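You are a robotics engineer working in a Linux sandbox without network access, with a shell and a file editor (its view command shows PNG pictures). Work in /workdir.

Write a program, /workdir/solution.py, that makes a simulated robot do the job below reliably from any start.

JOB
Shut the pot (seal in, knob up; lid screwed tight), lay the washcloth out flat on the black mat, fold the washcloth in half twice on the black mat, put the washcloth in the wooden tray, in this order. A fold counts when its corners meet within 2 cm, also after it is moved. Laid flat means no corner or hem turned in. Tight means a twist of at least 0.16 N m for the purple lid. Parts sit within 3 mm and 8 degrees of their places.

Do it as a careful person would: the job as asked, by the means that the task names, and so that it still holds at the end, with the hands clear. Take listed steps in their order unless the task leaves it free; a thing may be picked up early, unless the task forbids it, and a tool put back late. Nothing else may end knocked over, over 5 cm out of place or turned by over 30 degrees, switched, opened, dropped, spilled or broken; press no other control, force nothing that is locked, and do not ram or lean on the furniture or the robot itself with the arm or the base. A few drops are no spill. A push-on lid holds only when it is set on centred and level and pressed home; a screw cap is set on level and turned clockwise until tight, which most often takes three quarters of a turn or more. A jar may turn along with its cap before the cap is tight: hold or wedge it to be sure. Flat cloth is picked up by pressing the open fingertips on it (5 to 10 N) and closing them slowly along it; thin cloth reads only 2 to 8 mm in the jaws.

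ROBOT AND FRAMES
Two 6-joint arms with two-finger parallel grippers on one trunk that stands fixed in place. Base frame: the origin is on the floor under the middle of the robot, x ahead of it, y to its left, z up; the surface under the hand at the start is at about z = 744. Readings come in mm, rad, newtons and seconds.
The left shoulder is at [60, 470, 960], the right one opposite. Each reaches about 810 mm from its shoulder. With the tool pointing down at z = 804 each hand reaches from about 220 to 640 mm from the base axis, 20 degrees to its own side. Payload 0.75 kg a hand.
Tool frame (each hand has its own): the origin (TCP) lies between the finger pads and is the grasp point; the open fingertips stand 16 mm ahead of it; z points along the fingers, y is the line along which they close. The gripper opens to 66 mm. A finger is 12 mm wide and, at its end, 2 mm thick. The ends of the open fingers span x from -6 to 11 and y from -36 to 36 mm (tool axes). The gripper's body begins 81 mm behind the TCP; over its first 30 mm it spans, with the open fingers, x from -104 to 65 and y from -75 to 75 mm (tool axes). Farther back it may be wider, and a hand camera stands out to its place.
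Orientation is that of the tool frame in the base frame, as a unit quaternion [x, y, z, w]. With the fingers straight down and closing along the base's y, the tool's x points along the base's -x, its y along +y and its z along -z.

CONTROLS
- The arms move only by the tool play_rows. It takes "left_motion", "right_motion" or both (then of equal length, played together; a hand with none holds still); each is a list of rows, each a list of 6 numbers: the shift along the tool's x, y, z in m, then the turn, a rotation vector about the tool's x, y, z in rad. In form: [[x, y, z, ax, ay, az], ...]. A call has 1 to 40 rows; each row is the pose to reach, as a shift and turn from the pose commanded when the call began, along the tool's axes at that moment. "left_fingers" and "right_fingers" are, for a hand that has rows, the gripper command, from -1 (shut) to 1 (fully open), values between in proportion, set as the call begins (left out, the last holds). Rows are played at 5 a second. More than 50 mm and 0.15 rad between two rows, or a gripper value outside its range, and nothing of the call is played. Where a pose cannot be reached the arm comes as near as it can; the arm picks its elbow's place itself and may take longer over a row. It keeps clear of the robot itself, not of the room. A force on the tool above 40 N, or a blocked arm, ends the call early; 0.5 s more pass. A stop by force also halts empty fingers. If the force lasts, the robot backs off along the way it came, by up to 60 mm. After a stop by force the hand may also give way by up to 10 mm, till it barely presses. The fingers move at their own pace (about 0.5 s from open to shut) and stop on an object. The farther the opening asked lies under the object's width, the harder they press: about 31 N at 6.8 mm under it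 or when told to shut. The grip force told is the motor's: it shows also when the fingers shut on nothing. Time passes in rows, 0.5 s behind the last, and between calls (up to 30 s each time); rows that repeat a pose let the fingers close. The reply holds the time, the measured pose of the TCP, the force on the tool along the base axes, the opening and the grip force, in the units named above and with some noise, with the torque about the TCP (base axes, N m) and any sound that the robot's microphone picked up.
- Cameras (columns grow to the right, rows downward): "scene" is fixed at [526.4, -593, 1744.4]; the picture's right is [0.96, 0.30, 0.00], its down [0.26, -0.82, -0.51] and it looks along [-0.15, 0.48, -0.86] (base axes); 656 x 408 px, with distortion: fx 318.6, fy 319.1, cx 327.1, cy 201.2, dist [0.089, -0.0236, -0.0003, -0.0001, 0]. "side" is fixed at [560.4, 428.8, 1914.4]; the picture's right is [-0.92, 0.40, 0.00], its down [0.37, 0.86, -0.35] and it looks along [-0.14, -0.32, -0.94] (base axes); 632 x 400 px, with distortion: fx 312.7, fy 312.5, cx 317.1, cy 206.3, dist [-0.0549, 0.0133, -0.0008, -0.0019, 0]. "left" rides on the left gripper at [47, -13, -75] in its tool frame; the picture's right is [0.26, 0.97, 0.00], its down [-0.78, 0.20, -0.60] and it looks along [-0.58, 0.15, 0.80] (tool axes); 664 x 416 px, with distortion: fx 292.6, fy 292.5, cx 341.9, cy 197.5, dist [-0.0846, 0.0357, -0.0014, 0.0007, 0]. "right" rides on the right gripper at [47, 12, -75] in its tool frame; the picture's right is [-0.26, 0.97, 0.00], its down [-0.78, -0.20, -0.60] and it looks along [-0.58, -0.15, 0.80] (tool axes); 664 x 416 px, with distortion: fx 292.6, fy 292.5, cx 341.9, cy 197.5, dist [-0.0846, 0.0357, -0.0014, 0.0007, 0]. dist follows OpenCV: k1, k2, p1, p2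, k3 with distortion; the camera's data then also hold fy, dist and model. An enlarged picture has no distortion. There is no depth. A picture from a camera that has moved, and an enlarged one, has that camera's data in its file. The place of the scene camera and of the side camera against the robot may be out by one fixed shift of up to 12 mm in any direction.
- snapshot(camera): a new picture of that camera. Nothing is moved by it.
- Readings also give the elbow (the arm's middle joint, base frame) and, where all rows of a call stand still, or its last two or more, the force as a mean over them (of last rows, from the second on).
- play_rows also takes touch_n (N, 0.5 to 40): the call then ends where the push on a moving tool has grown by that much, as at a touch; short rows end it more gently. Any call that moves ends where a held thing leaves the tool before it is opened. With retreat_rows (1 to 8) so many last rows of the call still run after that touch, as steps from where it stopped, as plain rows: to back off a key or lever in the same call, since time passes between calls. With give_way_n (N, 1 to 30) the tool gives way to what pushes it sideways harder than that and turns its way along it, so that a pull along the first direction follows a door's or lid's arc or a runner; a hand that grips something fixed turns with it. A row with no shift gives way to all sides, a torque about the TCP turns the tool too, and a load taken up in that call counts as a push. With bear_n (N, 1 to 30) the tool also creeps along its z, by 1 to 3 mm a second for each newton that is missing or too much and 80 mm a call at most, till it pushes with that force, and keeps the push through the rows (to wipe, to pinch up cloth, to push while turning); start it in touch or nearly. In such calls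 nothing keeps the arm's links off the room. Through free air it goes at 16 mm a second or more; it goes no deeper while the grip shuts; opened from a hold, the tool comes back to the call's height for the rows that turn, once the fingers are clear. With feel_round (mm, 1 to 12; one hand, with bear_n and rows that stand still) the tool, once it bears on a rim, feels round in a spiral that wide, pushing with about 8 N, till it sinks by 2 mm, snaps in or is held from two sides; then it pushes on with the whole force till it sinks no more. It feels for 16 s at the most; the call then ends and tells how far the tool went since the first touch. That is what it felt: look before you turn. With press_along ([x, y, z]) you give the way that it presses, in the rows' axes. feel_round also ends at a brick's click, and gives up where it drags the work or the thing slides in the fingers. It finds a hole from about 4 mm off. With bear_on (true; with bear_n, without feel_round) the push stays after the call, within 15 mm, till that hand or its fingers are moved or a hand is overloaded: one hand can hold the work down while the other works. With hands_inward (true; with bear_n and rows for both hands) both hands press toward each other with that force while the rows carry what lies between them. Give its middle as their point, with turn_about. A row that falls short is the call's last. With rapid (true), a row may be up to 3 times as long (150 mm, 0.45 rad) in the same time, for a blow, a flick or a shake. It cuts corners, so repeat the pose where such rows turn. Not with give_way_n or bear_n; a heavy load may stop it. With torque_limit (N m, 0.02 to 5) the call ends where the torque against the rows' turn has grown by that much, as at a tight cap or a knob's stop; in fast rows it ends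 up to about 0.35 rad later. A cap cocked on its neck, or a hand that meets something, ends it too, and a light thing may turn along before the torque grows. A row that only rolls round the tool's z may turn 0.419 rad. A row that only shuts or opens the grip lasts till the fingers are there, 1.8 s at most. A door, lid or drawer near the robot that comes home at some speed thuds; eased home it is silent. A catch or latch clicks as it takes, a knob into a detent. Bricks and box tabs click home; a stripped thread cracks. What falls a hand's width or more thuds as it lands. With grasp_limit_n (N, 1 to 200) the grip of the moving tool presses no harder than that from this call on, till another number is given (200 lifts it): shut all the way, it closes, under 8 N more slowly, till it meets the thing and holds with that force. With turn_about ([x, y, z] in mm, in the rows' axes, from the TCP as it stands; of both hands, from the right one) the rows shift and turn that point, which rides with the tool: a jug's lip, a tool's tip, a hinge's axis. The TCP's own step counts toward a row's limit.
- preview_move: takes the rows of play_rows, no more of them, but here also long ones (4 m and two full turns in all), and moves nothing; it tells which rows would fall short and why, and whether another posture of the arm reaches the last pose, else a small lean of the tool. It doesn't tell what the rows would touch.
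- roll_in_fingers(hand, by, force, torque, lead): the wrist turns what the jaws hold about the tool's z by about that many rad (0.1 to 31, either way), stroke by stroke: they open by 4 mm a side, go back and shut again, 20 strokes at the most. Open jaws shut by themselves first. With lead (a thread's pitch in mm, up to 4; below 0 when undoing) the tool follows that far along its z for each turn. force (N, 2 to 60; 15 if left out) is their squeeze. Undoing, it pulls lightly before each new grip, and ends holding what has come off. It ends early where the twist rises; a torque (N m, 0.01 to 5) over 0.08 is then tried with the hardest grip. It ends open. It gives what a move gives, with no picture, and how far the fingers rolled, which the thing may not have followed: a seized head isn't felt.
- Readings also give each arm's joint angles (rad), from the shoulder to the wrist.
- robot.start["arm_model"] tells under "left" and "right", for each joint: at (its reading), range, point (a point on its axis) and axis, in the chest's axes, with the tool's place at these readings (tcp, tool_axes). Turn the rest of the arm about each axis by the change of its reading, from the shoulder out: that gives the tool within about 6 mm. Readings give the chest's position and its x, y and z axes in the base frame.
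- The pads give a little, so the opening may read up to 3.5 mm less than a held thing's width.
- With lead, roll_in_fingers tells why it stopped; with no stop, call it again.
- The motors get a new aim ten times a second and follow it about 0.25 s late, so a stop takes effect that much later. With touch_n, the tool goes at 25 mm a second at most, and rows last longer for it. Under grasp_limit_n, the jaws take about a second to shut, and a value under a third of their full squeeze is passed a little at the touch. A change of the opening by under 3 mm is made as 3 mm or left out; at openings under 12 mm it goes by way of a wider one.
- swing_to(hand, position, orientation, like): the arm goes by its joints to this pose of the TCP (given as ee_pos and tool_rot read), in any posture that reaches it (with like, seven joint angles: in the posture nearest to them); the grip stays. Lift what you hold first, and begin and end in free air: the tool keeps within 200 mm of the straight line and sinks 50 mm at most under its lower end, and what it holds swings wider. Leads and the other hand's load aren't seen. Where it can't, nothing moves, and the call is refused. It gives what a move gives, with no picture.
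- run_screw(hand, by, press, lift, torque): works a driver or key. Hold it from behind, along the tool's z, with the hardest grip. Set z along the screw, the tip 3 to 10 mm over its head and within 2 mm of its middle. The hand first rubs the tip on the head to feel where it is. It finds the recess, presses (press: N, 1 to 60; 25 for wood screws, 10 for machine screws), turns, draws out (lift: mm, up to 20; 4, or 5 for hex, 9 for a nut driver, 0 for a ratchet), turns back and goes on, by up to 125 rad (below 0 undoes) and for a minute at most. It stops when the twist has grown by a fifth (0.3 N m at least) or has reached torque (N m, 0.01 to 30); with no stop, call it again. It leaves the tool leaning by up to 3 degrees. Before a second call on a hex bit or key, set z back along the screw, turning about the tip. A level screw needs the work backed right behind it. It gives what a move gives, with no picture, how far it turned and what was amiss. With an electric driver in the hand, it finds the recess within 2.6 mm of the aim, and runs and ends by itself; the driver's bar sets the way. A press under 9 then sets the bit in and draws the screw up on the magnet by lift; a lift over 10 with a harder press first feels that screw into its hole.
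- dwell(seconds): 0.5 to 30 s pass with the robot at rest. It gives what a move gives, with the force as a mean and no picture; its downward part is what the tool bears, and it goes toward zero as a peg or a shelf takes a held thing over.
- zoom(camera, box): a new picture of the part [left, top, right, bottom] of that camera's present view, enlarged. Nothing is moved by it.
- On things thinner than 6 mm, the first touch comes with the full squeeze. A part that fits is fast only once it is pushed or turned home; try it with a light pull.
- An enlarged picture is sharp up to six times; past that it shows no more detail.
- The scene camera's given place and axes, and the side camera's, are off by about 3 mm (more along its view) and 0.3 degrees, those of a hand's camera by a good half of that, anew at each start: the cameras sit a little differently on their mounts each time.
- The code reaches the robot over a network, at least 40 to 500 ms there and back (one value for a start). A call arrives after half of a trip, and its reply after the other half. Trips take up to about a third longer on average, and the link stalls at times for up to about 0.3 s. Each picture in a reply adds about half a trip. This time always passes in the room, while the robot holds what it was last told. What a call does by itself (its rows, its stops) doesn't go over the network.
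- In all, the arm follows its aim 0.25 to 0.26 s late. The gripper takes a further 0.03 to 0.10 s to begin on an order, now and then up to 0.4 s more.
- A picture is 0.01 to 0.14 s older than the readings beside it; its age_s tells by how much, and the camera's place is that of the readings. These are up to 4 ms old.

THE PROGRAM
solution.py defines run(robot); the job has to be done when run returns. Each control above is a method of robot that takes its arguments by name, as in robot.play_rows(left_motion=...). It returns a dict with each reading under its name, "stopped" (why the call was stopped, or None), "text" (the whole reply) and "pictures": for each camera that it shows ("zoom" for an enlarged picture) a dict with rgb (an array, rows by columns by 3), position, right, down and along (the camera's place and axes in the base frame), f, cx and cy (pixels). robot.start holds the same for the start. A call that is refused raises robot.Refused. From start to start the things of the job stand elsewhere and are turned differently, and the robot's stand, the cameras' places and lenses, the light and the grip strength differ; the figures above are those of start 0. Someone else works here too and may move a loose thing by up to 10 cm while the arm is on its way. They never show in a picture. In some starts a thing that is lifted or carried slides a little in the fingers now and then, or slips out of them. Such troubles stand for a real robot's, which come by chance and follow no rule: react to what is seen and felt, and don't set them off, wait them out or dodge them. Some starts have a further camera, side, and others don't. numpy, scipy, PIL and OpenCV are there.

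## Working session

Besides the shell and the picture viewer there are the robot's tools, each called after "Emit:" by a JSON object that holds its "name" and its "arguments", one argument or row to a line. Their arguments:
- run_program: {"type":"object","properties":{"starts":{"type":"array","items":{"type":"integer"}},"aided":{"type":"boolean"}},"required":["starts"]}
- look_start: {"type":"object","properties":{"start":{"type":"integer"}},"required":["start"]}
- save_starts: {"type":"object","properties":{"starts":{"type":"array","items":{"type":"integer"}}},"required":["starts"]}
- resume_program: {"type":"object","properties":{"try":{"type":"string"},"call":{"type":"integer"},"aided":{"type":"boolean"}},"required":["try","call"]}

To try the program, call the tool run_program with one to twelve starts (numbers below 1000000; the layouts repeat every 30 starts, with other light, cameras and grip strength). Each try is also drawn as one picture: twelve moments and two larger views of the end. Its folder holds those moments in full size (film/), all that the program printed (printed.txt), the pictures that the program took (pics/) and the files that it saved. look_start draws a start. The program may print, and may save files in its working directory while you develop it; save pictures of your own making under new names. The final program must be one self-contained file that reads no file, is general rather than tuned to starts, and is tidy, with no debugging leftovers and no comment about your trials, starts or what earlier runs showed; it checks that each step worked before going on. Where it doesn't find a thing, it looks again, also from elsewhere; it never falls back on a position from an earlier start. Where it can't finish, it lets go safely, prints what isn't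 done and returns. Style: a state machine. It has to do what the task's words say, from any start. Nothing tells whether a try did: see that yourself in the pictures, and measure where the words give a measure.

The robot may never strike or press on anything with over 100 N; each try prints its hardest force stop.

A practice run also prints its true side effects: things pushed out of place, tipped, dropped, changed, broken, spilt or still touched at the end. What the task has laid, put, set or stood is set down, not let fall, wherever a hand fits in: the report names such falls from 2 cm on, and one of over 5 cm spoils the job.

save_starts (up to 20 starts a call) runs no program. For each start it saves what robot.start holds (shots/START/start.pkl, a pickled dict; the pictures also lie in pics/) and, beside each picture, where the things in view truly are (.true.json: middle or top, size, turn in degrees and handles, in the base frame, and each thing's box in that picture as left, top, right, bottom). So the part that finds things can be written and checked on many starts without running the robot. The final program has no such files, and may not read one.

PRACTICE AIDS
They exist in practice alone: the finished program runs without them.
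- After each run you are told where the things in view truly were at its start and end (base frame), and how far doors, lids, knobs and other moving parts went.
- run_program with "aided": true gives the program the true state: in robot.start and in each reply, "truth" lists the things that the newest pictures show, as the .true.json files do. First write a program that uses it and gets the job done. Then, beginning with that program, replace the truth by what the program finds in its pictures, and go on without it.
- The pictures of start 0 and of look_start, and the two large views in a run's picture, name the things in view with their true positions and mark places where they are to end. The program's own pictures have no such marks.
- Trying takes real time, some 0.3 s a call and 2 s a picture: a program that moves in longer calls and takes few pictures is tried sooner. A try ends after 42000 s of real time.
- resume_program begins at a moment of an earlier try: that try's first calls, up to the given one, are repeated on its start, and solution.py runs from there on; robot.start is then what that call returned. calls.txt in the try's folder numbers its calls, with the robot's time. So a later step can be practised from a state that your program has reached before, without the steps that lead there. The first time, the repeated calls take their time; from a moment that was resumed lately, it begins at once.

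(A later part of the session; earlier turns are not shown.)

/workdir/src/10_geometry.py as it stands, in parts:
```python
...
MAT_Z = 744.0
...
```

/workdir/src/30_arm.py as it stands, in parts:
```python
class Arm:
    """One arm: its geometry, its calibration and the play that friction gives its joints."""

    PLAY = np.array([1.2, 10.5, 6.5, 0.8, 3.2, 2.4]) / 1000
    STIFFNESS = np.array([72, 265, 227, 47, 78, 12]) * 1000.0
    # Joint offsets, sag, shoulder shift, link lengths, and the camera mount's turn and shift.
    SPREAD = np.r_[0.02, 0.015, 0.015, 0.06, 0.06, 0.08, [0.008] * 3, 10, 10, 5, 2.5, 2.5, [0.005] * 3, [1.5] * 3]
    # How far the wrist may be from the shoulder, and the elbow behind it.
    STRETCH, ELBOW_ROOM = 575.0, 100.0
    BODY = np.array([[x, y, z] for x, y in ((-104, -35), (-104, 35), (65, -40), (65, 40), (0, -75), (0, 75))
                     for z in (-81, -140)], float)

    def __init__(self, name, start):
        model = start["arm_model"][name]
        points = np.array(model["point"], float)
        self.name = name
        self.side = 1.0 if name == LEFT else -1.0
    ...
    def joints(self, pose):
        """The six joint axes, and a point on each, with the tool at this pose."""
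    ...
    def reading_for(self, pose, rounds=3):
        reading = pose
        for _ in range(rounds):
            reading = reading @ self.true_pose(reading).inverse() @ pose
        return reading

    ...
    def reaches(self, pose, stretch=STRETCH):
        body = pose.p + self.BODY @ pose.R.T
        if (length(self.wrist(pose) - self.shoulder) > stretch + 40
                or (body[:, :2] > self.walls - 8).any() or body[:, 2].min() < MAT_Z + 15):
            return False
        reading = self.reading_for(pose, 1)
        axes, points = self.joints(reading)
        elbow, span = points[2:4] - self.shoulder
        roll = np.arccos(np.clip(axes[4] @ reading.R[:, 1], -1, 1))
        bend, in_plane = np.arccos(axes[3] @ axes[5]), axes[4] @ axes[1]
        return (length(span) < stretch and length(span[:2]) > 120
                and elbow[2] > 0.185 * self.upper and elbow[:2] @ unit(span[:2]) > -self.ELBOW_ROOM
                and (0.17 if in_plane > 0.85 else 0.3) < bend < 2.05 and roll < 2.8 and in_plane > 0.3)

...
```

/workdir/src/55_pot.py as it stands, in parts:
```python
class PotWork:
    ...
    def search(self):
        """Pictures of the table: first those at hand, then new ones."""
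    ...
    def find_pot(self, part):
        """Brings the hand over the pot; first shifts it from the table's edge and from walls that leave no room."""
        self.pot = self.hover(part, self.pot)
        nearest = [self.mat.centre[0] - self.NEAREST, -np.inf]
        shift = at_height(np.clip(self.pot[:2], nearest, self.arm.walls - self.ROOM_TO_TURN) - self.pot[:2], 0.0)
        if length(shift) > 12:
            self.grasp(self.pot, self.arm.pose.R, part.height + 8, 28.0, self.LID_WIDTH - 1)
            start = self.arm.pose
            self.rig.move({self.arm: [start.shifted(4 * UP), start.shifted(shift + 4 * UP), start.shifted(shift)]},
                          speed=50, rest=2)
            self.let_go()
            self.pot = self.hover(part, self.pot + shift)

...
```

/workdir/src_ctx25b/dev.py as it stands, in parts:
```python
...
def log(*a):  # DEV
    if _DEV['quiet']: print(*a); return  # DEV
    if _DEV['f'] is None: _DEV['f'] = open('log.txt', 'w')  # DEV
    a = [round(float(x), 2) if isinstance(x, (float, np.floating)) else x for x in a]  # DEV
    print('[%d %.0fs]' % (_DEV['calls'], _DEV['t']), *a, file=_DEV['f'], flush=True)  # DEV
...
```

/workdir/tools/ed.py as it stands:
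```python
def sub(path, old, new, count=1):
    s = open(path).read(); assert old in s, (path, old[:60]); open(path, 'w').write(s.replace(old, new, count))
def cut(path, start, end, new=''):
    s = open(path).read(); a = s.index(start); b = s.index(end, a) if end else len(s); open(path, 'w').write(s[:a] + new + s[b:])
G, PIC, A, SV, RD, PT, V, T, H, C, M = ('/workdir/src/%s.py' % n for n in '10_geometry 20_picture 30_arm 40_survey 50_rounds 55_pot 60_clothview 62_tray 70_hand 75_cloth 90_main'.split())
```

```bash
cd /workdir && PYTHONPATH=tools python3 - <<'E'
from ed import *
sub(A,'''    # How far the wrist may be from the shoulder, and the elbow behind it.
    STRETCH, ELBOW_ROOM = 575.0, 100.0''','''    # How far the wrist may be from the shoulder and the elbow behind it, and how far a low hand must be ahead of it.
    STRETCH, ELBOW_ROOM, TRUNK_ROOM = 575.0, 100.0, 188.0''')
sub(A,'''        reading = self.reading_for(pose, 1)
        axes, points = self.joints(reading)
        elbow, span''','''        reading = self.reading_for(pose, 1)
        if reading.p[2] < MAT_Z + 140 and reading.p[0] - 120 * reading.R[0, 2] < self.shoulder[0] + self.TRUNK_ROOM:
            return False
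        axes, points = self.joints(reading)
        elbow, span''')
sub(PT,"nearest = [self.mat.centre[0] - self.NEAREST, -np.inf]","nearest = [max(self.mat.centre[0] - self.NEAREST, self.arm.shoulder[0] + self.arm.TRUNK_ROOM + 30), -np.inf]")
sub(PT,"first shifts it from the table's edge and from walls that leave no room.","first shifts it from the table's edge and from whatever leaves no room.")
E
./mk 'peek=1,keep=0,halt_at=("find_cloth",)'
cat > tools/st9.py <<'E'
import glob,re,sys,numpy as np
a=np.array([[np.cos(.25),np.sin(.25),0],[-np.sin(.25),np.cos(.25),0],[0,0,1]])
num=lambda s: np.array([float(x) for x in s.split()])
def parse(l): return {k:np.array(eval(x),float) for k,x in re.findall(r' (BR|BL|TR-BR|TL-BL|BL-BR) (\[[^]]*\])',l)}
F=lambda v:','.join('%3.0f'%x for x in v)
out=[]
for r in sys.argv[1:]:
  for f in sorted(glob.glob('runs/%s_*/log.txt'%r)):
    c={}
    for l in open(f):
        m=re.search(r'carried (\w+) ([\d.]+) \[(.*?)\] off \[(.*?)\]',l)
        if m: c[m.group(1)]=(m.group(2),num(m.group(3)),num(m.group(4)))
        m=re.search(r'shut (\w+) ([\d.]+)',l)
        if m: c['s'+m.group(1)]=m.group(2)
        if 'REL flat' in l: order=''.join(l.split()[4:8])
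        if 'REL staggered' in l: s=parse(l)
        if 'REL pinched' in l: p=parse(l)
        if 'REL hang' in l: h=parse(l); hc=dict(c)
        if 'REL tail' in l:
            v=parse(l); t=a@v['TR-BR']
            out.append((t[1]-t[0],' '.join((f[5:-8].replace('start',''),l.split()[0][1:].rjust(4),order,'L',F(s['TL-BL'][:2]),'R',F(s['TR-BR'][:2]),'pin',F(p['TL-BL']),'o',hc['sright'],hc['right'][0],hc['left'][0],'sep %.0f'%np.linalg.norm(hc['left'][1]-hc['right'][1]),'tipL',F(a@(h['BL']-hc['left'][1])),'BR',F(a@(h['BR']-hc['left'][1])),'hang',F(a@h['TR-BR']),'t',F(t[:2])))))
for _,l in sorted(out): print(l)
E
python3 tools/st9.py 220 221 224
```

```text
224_157  231 2103 L  -8, 23 R   0,  5 pin  -1,  7,  5 o 2.2 2.2 2.2 sep 111 tipL  13,  2,  6 BR  28, -7,-284 hang   0,  8,  6 t   1,  1
221_140  250 1032 L  -8, 10 R   0, -4 pin  -3,  3, -3 o 2.1 1.9 2.6 sep 108 tipL  18,  6, 18 BR  30,-19,-274 hang   6,  6, -2 t   4,  4
220_126  156 0123 L  -7, 25 R  -5,  8 pin  -5,  9,  6 o 2.3 2.3 2.5 sep 108 tipL  18,  4, 17 BR  31,  3,-273 hang   1, -2,  9 t  -4, -4
221_143 1220 3012 L -11, 15 R   9, -9 pin  -8,  2,  0 o 2.4 2.1 2.4 sep 113 tipL  11,  5, 12 BR   5,-17,-271 hang  16,  3, -6 t  15, 16
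221_151  980 2301 L  -5, 14 R  -6, -2 pin   1,  2, -1 o 1.9 1.8 2.6 sep 110 tipL  13,  8, 18 BR  51, 12,-271 hang -12, 19,  4 t  -8, -7
220_129  152 2103 L  -5, 17 R  -2, -3 pin  -3,  6,  3 o 2.0 2.0 2.4 sep 107 tipL  15,  2, 10 BR  33,  0,-278 hang  -2, 26,  7 t  -3, -1
220_128  211 0123 L  -7, 27 R   0, -3 pin  -3,  2,  1 o 2.8 2.4 2.4 sep 109 tipL   6,  4, 12 BR   9,  0,-278 hang  -3, 10,  0 t  -3, -0
220_134  221 1230 L  -8, 15 R  -2, -4 pin  -1,  3, -2 o 1.9 1.9 2.6 sep 111 tipL  13,  6, 20 BR  34, -6,-269 hang   3,  3, -5 t   1,  5
220_135  139 3210 L  -9, 17 R   1, -7 pin  -1,  4, -1 o 2.1 1.8 2.7 sep 110 tipL  17,  4, 14 BR  25, -5,-272 hang   7,  2, -5 t   0,  4
221_146  288 1032 L  -7, 13 R  -2, -4 pin  -1,  3, -3 o 2.7 2.4 2.6 sep 105 tipL  15,  6, 18 BR  41,-11,-271 hang   2, 18, -2 t  -2,  3
224_154  484 2103 L  -6, 16 R  -4,  2 pin  -1,  5,  0 o 2.4 2.1 2.4 sep 103 tipL  20,  6, 17 BR  42,-25,-269 hang  -6, 11,  0 t  -4,  2
221_148  690 2301 L  -8, 17 R  -3, -6 pin   1,  0, -2 o 2.2 2.0 2.6 sep 105 tipL  17,  4,  9 BR  26,-36,-277 hang  -5, 12, -4 t  -2,  4
221_149  239 0123 L  -7, 12 R  -2,  1 pin  -2,  3, -2 o 2.5 2.3 2.5 sep 107 tipL  15,  5, 17 BR  30,-13,-276 hang  -1,  8,  2 t  -5,  2
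221_141  481 3210 L -22,  2 R  -1,-11 pin   1,  0, -3 o 2.8 2.2 2.2 sep 116 tipL   2,  8, 19 BR  29,-23,-267 hang  -1, 11,-10 t   1,  8
224_153  246 2103 L  -6, 19 R  -2, -1 pin  -1,  5,  0 o 2.0 2.0 2.5 sep 114 tipL  19,  5, 15 BR  37,-16,-277 hang  -5, 14,  1 t  -4,  3
224_157  772 1032 L  -5, 20 R  -1, -4 pin   2,  3,  2 o 3.0 2.2 2.2 sep 105 tipL   7,  6, 15 BR  21,-51,-267 hang  11, 27, -6 t  -4,  4
224_155  600 0321 L  -6, 13 R  -5, -1 pin  -1,  1, -1 o 2.0 1.9 2.5 sep 106 tipL  19,  5, 14 BR  53, -7,-273 hang  -4,  9,  1 t  -7,  2
220_124  189 1230 L -10, 19 R  -5, -1 pin   1,  0, -2 o 2.4 2.2 2.4 sep 113 tipL   4,  9, 23 BR  40,-20,-264 hang  -8, 17, -7 t  -4,  5
224_160  229 3012 L -10, 13 R  -2, -4 pin   3, -1, -6 o 2.6 2.3 2.5 sep 107 tipL  10,  7, 21 BR  40,-16,-267 hang  -3, 25, -5 t  -2,  7
224_158  328 0321 L  -9, 22 R  -5, -2 pin   0,  1, -1 o 2.2 2.1 2.5 sep 108 tipL  12,  7, 19 BR  46,-22,-267 hang -10, 10, -4 t  -5,  4
221_142  417 1230 L  -7, 15 R  -1, -3 pin  -4,  0, -2 o 2.6 2.4 2.6 sep 116 tipL   9, 10, 24 BR  40,-30,-264 hang  -4,  0, -6 t  -2,  8
224_164  268 1230 L  -7, 25 R  -1, -3 pin  -7,  7, 10 o 2.0 2.0 2.5 sep 106 tipL  24,  3,  6 BR  41, -6,-267 hang  -6,  2, -7 t  -5,  5
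221_143 1019 3012 L  -8, 15 R  -4, -8 pin  -1,  1, -2 o 2.8 2.1 2.4 sep 111 tipL  15,  9, 17 BR  20,-15,-265 hang   5,  6,-11 t   8, 19
221_144  278 0123 L  -8, 14 R  -1,  1 pin   1,  2, -2 o 2.6 1.9 2.4 sep 112 tipL  16,  3, 11 BR  26,-19,-279 hang -10,  5, -3 t  -6,  6
221_143  261 3012 L  -7, 19 R  -2, -1 pin  -3,  2,  0 o 2.4 2.1 2.4 sep 110 tipL  17, 11, 20 BR  30,-47,-266 hang   5, 45, -7 t  -3,  9
221_147  255 3012 L  -5, 10 R   1, -7 pin   1, -1, -3 o 3.1 2.2 2.6 sep 109 tipL  14,  9, 20 BR  54,-38,-265 hang   7, 34, -6 t  -1, 12
224_163  237 1032 L -11, 19 R   0, -2 pin  -2,  1, -2 o 2.2 2.0 2.3 sep 110 tipL  10,  9, 22 BR  34,-18,-268 hang  -1,  9, -4 t  -4,  9
220_137  378 0321 L   1,  9 R  -7, -5 pin   2,  1, -4 o 2.4 2.2 2.4 sep 101 tipL  14,  8, 21 BR  60,-11,-263 hang  -8, -3, -4 t  -8,  6
221_148  437 2103 L  -1, 24 R  -4, -2 pin  -1,  0, -3 o 2.2 2.0 2.4 sep 114 tipL  12,  2,  4 BR  -3,-47,-285 hang -12, 18, -7 t  -7,  7
220_133  220 3012 L  -5, 10 R   0, -5 pin  -5,  0, -3 o 2.0 1.9 2.3 sep 107 tipL  14,  9, 21 BR  42,-14,-267 hang   1, 34, -6 t  -3, 12
224_159  790 0321 L  -4, 22 R  -1,  4 pin   1,  2,  0 o 2.2 2.2 2.8 sep 107 tipL  14,  7, 15 BR  27, -5,-277 hang  -3,  9,  3 t -13,  3
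220_125  139 1032 L  -5,  4 R  -3, -5 pin   0, -2, -6 o 2.2 2.2 2.6 sep 111 tipL  12, 11, 22 BR  39, -8,-267 hang  -3,  7, -7 t  -5, 12
224_156  289 2301 L -11, 11 R  -5, -3 pin  -3,  0, -3 o 2.2 2.2 2.4 sep 107 tipL  11, 10, 22 BR  53,-23,-265 hang -11, 16, -8 t  -9,  9
220_125  335 2301 L  -2,  9 R  -4,  1 pin  -1,  2, -5 o 2.2 1.9 2.6 sep 106 tipL  15,  9, 23 BR  48, -3,-266 hang  -5,  9, -5 t -10,  8
221_145  340 3210 L  -6, 16 R  -4, -2 pin   3,  2, -5 o 1.9 1.8 2.3 sep 108 tipL  16,  7, 23 BR  66, -6,-260 hang -21, 29, -8 t -10,  8
220_123  225 3012 L  -3,  8 R  -7,-10 pin   4,  1, -8 o 2.1 1.9 2.5 sep 113 tipL  13,  9, 25 BR  59, -3,-257 hang -11, 13,-15 t  -5, 14
220_132  138 0123 L  -4, 10 R  -6, -1 pin   0,  1, -5 o 2.2 2.2 2.2 sep 111 tipL  13,  9, 23 BR  51,-15,-266 hang  -7, -0, -4 t -10, 11
221_148  240 0123 L  -4, 19 R  -4, -5 pin   2, -1, -4 o 2.2 2.0 2.6 sep 118 tipL   8,  7, 14 BR  12,-12,-276 hang  -6,  1, -6 t -10, 11
221_152  593 3210 L  -8, 17 R  -3, -6 pin   0,  1, -2 o 1.9 1.9 2.6 sep 110 tipL  10,  7, 20 BR  17, -3,-266 hang   4,  6,-10 t  -4, 17
221_147  539 3012 L  -7, 19 R  14,-17 pin  -2,  0, -3 o 2.6 2.2 2.4 sep 112 tipL  16, 10, 20 BR  48,-31,-250 hang   8, 31,-19 t  -9, 12
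220_120  303 3210 L  -5, 14 R  -4, -5 pin   2,  2, -6 o 1.9 1.9 2.6 sep 108 tipL  13,  9, 25 BR  37,-12,-261 hang   0,  8,-11 t  -9, 14
221_151  305 2301 L  -3, 13 R  -4, -4 pin   2,  2, -1 o 1.9 1.8 2.4 sep 114 tipL  11, 10, 22 BR  51, 15,-260 hang  -2, 19, -8 t -11, 12
224_162  362 2301 L -10, 19 R  -3,  0 pin   1, -2, -5 o 2.0 2.0 2.4 sep 104 tipL  17,  9, 22 BR  58,-48,-261 hang  -7, 17,-10 t -11, 12
221_152  302 3210 L  -5, 15 R  -4, -4 pin   2,  1, -5 o 1.9 1.9 2.6 sep 108 tipL  10,  7, 21 BR  29,  4,-266 hang  -3,  2,-10 t  -7, 18
224_154  329 1230 L  -8, 19 R  -3,  1 pin  -1,  0, -3 o 4.5 2.4 2.4 sep 113 tipL   9,  9, 21 BR  57,-16,-262 hang -12,  1, -7 t -15, 10
221_143  525 2301 L   0, 17 R   0,  0 pin   4,  0, -9 o 2.4 2.1 2.4 sep 108 tipL  13,  8, 17 BR  21,  1,-273 hang  -4,  1, -8 t -14, 13
224_159  267 2301 L  -8, 18 R  -1, -3 pin   0,  1,  0 o 2.2 2.2 2.5 sep 107 tipL  10,  4, 11 BR  14, -5,-277 hang  12,  7, -1 t  -9, 19
224_155  230 1032 L  -8, 11 R  -1, -3 pin  13, -3,-13 o 2.4 2.1 2.4 sep 108 tipL   4, 10, 29 BR  46,-32,-254 hang  -3, 12,-18 t -10, 18
224_157  511 1230 L -10, 17 R  -2,  0 pin   7,  0, -9 o 3.4 2.1 2.4 sep 110 tipL   3, 14, 30 BR  49,-25,-254 hang -11,-10,-10 t -13, 16
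221_141  250 3012 L -26,-21 R  -4, -8 pin -20,-21,-36 o 2.5 2.2 2.8 sep 112 tipL   6, 13, 31 BR  33,-42,-255 hang   0, 21,-17 t -10, 20
221_143  706 0321 L  -5, 18 R  -3, -1 pin   1, -1, -4 o 2.4 2.1 2.8 sep 110 tipL  18,  6, 13 BR  10, 10,-277 hang  -3, -1,-10 t -14, 19
```

Emit:
{"name": "run_program", "arguments": {
  "starts": [161,143,191,221],
  "aided": true
}}

```text
start 161: the program ran to its end; ended at 184 s after 102 calls; force stops 0; side effects: none; picture: runs/226_start161/film.png
truly, at the start (base frame, mm): body butter pot middle [298.0, 301.0, 766.0], turned -161.0 degrees; white seal middle [233.0, 428.0, 746.0], turned 97.0 degrees; purple lid middle [333.0, 467.0, 750.0], turned -138.0 degrees; washcloth middle [534.0, 377.0, 756.0], its own corners [[569.0, 379.0, 746.0], [573.0, 287.0, 741.0], [475.0, 414.0, 741.0], [500.0, 529.0, 744.0]], 29% lying open; black mat top [440.0, 0.0, 744.0], turned -90.0 degrees; cloth tray top [498.0, -369.0, 746.0], turned -84.0 degrees
truly, at the end (base frame, mm): body butter pot middle [291.0, 301.0, 766.0], turned -179.0 degrees; white seal middle [291.0, 301.0, 792.0], turned 57.0 degrees; purple lid middle [291.0, 301.0, 793.0], turned 88.0 degrees; washcloth middle [534.0, 377.0, 756.0], its own corners [[569.0, 379.0, 746.0], [573.0, 287.0, 741.0], [475.0, 414.0, 741.0], [500.0, 529.0, 744.0]], 29% lying open; black mat top [440.0, 0.0, 744.0], turned -90.0 degrees; cloth tray top [498.0, -369.0, 746.0], turned -84.0 degrees; wooden tray middle [498.0, -369.0, 754.0], turned -84.0 degrees

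start 143: the program ran to its end; ended at 198 s after 121 calls; force stops 0; side effects: none; picture: runs/226_start143/film.png
truly, at the start (base frame, mm): body butter pot middle [316.0, 413.0, 766.0], turned -118.0 degrees; white seal middle [238.0, 442.0, 746.0], turned -86.0 degrees; purple lid middle [277.0, 526.0, 750.0], turned -117.0 degrees; washcloth middle [508.0, 464.0, 760.0], its own corners [[530.0, 458.0, 741.0], [565.0, 387.0, 741.0], [420.0, 462.0, 742.0], [456.0, 606.0, 743.0]], 32% lying open; black mat top [440.0, 100.0, 744.0], turned -90.0 degrees; cloth tray top [457.0, -309.0, 746.0], turned -98.0 degrees; wooden tray middle [457.0, -309.0, 754.0], turned -98.0 degrees
truly, at the end (base frame, mm): body butter pot middle [268.0, 359.0, 766.0], turned -134.0 degrees; white seal middle [268.0, 359.0, 792.0], turned -126.0 degrees; purple lid middle [268.0, 359.0, 793.0], turned 96.0 degrees; washcloth middle [508.0, 464.0, 760.0], its own corners [[530.0, 458.0, 741.0], [565.0, 387.0, 741.0], [420.0, 462.0, 742.0], [456.0, 606.0, 743.0]], 32% lying open; black mat top [440.0, 100.0, 744.0], turned -90.0 degrees; cloth tray top [457.0, -309.0, 746.0], turned -98.0 degrees; wooden tray middle [457.0, -309.0, 754.0], turned -98.0 degrees

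start 191: the program ran to its end; ended at 194 s after 108 calls; force stops 0; side effects: none; picture: runs/226_start191/film.png
truly, at the start (base frame, mm): body butter pot middle [298.0, 301.0, 766.0], turned -161.0 degrees; white seal middle [233.0, 428.0, 746.0], turned 97.0 degrees; purple lid middle [333.0, 467.0, 750.0], turned -138.0 degrees; washcloth middle [534.0, 377.0, 756.0], its own corners [[569.0, 379.0, 746.0], [573.0, 287.0, 741.0], [475.0, 414.0, 741.0], [500.0, 529.0, 744.0]], 29% lying open; black mat top [440.0, 0.0, 744.0], turned -90.0 degrees; cloth tray top [498.0, -369.0, 746.0], turned -84.0 degrees
truly, at the end (base frame, mm): body butter pot middle [290.0, 305.0, 766.0], turned -170.0 degrees; white seal middle [290.0, 306.0, 792.0], turned 65.0 degrees; purple lid middle [290.0, 305.0, 793.0], turned 72.0 degrees; washcloth middle [534.0, 377.0, 756.0], its own corners [[569.0, 379.0, 746.0], [573.0, 287.0, 741.0], [475.0, 414.0, 741.0], [500.0, 529.0, 744.0]], 29% lying open; black mat top [440.0, 0.0, 744.0], turned -90.0 degrees; cloth tray top [498.0, -369.0, 746.0], turned -84.0 degrees; wooden tray middle [498.0, -369.0, 754.0], turned -84.0 degrees

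start 221: the program ran to its end; ended at 156 s after 106 calls; force stops 0; side effects: none; picture: runs/226_start221/film.png
truly, at the start (base frame, mm): body butter pot middle [298.0, 301.0, 766.0], turned -161.0 degrees; white seal middle [233.0, 428.0, 746.0], turned 97.0 degrees; purple lid middle [333.0, 467.0, 750.0], turned -138.0 degrees; washcloth middle [534.0, 377.0, 756.0], its own corners [[569.0, 379.0, 746.0], [573.0, 288.0, 741.0], [475.0, 415.0, 741.0], [500.0, 529.0, 744.0]], 29% lying open; black mat top [440.0, 0.0, 744.0], turned -90.0 degrees; cloth tray top [498.0, -369.0, 746.0], turned -84.0 degrees
truly, at the end (base frame, mm): body butter pot middle [290.0, 304.0, 766.0], turned 177.0 degrees; white seal middle [290.0, 305.0, 792.0], turned 51.0 degrees; purple lid middle [290.0, 304.0, 793.0], turned 81.0 degrees; washcloth middle [534.0, 377.0, 756.0], its own corners [[569.0, 379.0, 746.0], [573.0, 288.0, 741.0], [475.0, 415.0, 741.0], [500.0, 529.0, 744.0]], 29% lying open; black mat top [440.0, 0.0, 744.0], turned -90.0 degrees; cloth tray top [498.0, -369.0, 746.0], turned -84.0 degrees; wooden tray middle [498.0, -369.0, 754.0], turned -84.0 degrees
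```

```bash
cd /workdir && ls && wc -l src/*
```

```text
__pycache__
build
exp
lg
mk
old
pics
queue.txt
rl
runs
sh
shots
show
solution.py
src
src_ctx11
src_ctx13
src_ctx15
src_ctx16
src_ctx18
src_ctx19
src_ctx20a
src_ctx20b
src_ctx21a
src_ctx22a
src_ctx22b
src_ctx24
src_ctx24b
src_ctx25
src_ctx25b
src_ctx8
start0
tools
v
viz
   115 src/10_geometry.py
   198 src/20_picture.py
   325 src/30_arm.py
    81 src/40_survey.py
    90 src/50_rounds.py
   249 src/55_pot.py
   280 src/60_clothview.py
    33 src/62_tray.py
   297 src/70_hand.py
   520 src/75_cloth.py
   189 src/90_main.py
   146 src/dev.py
  2523 total
```

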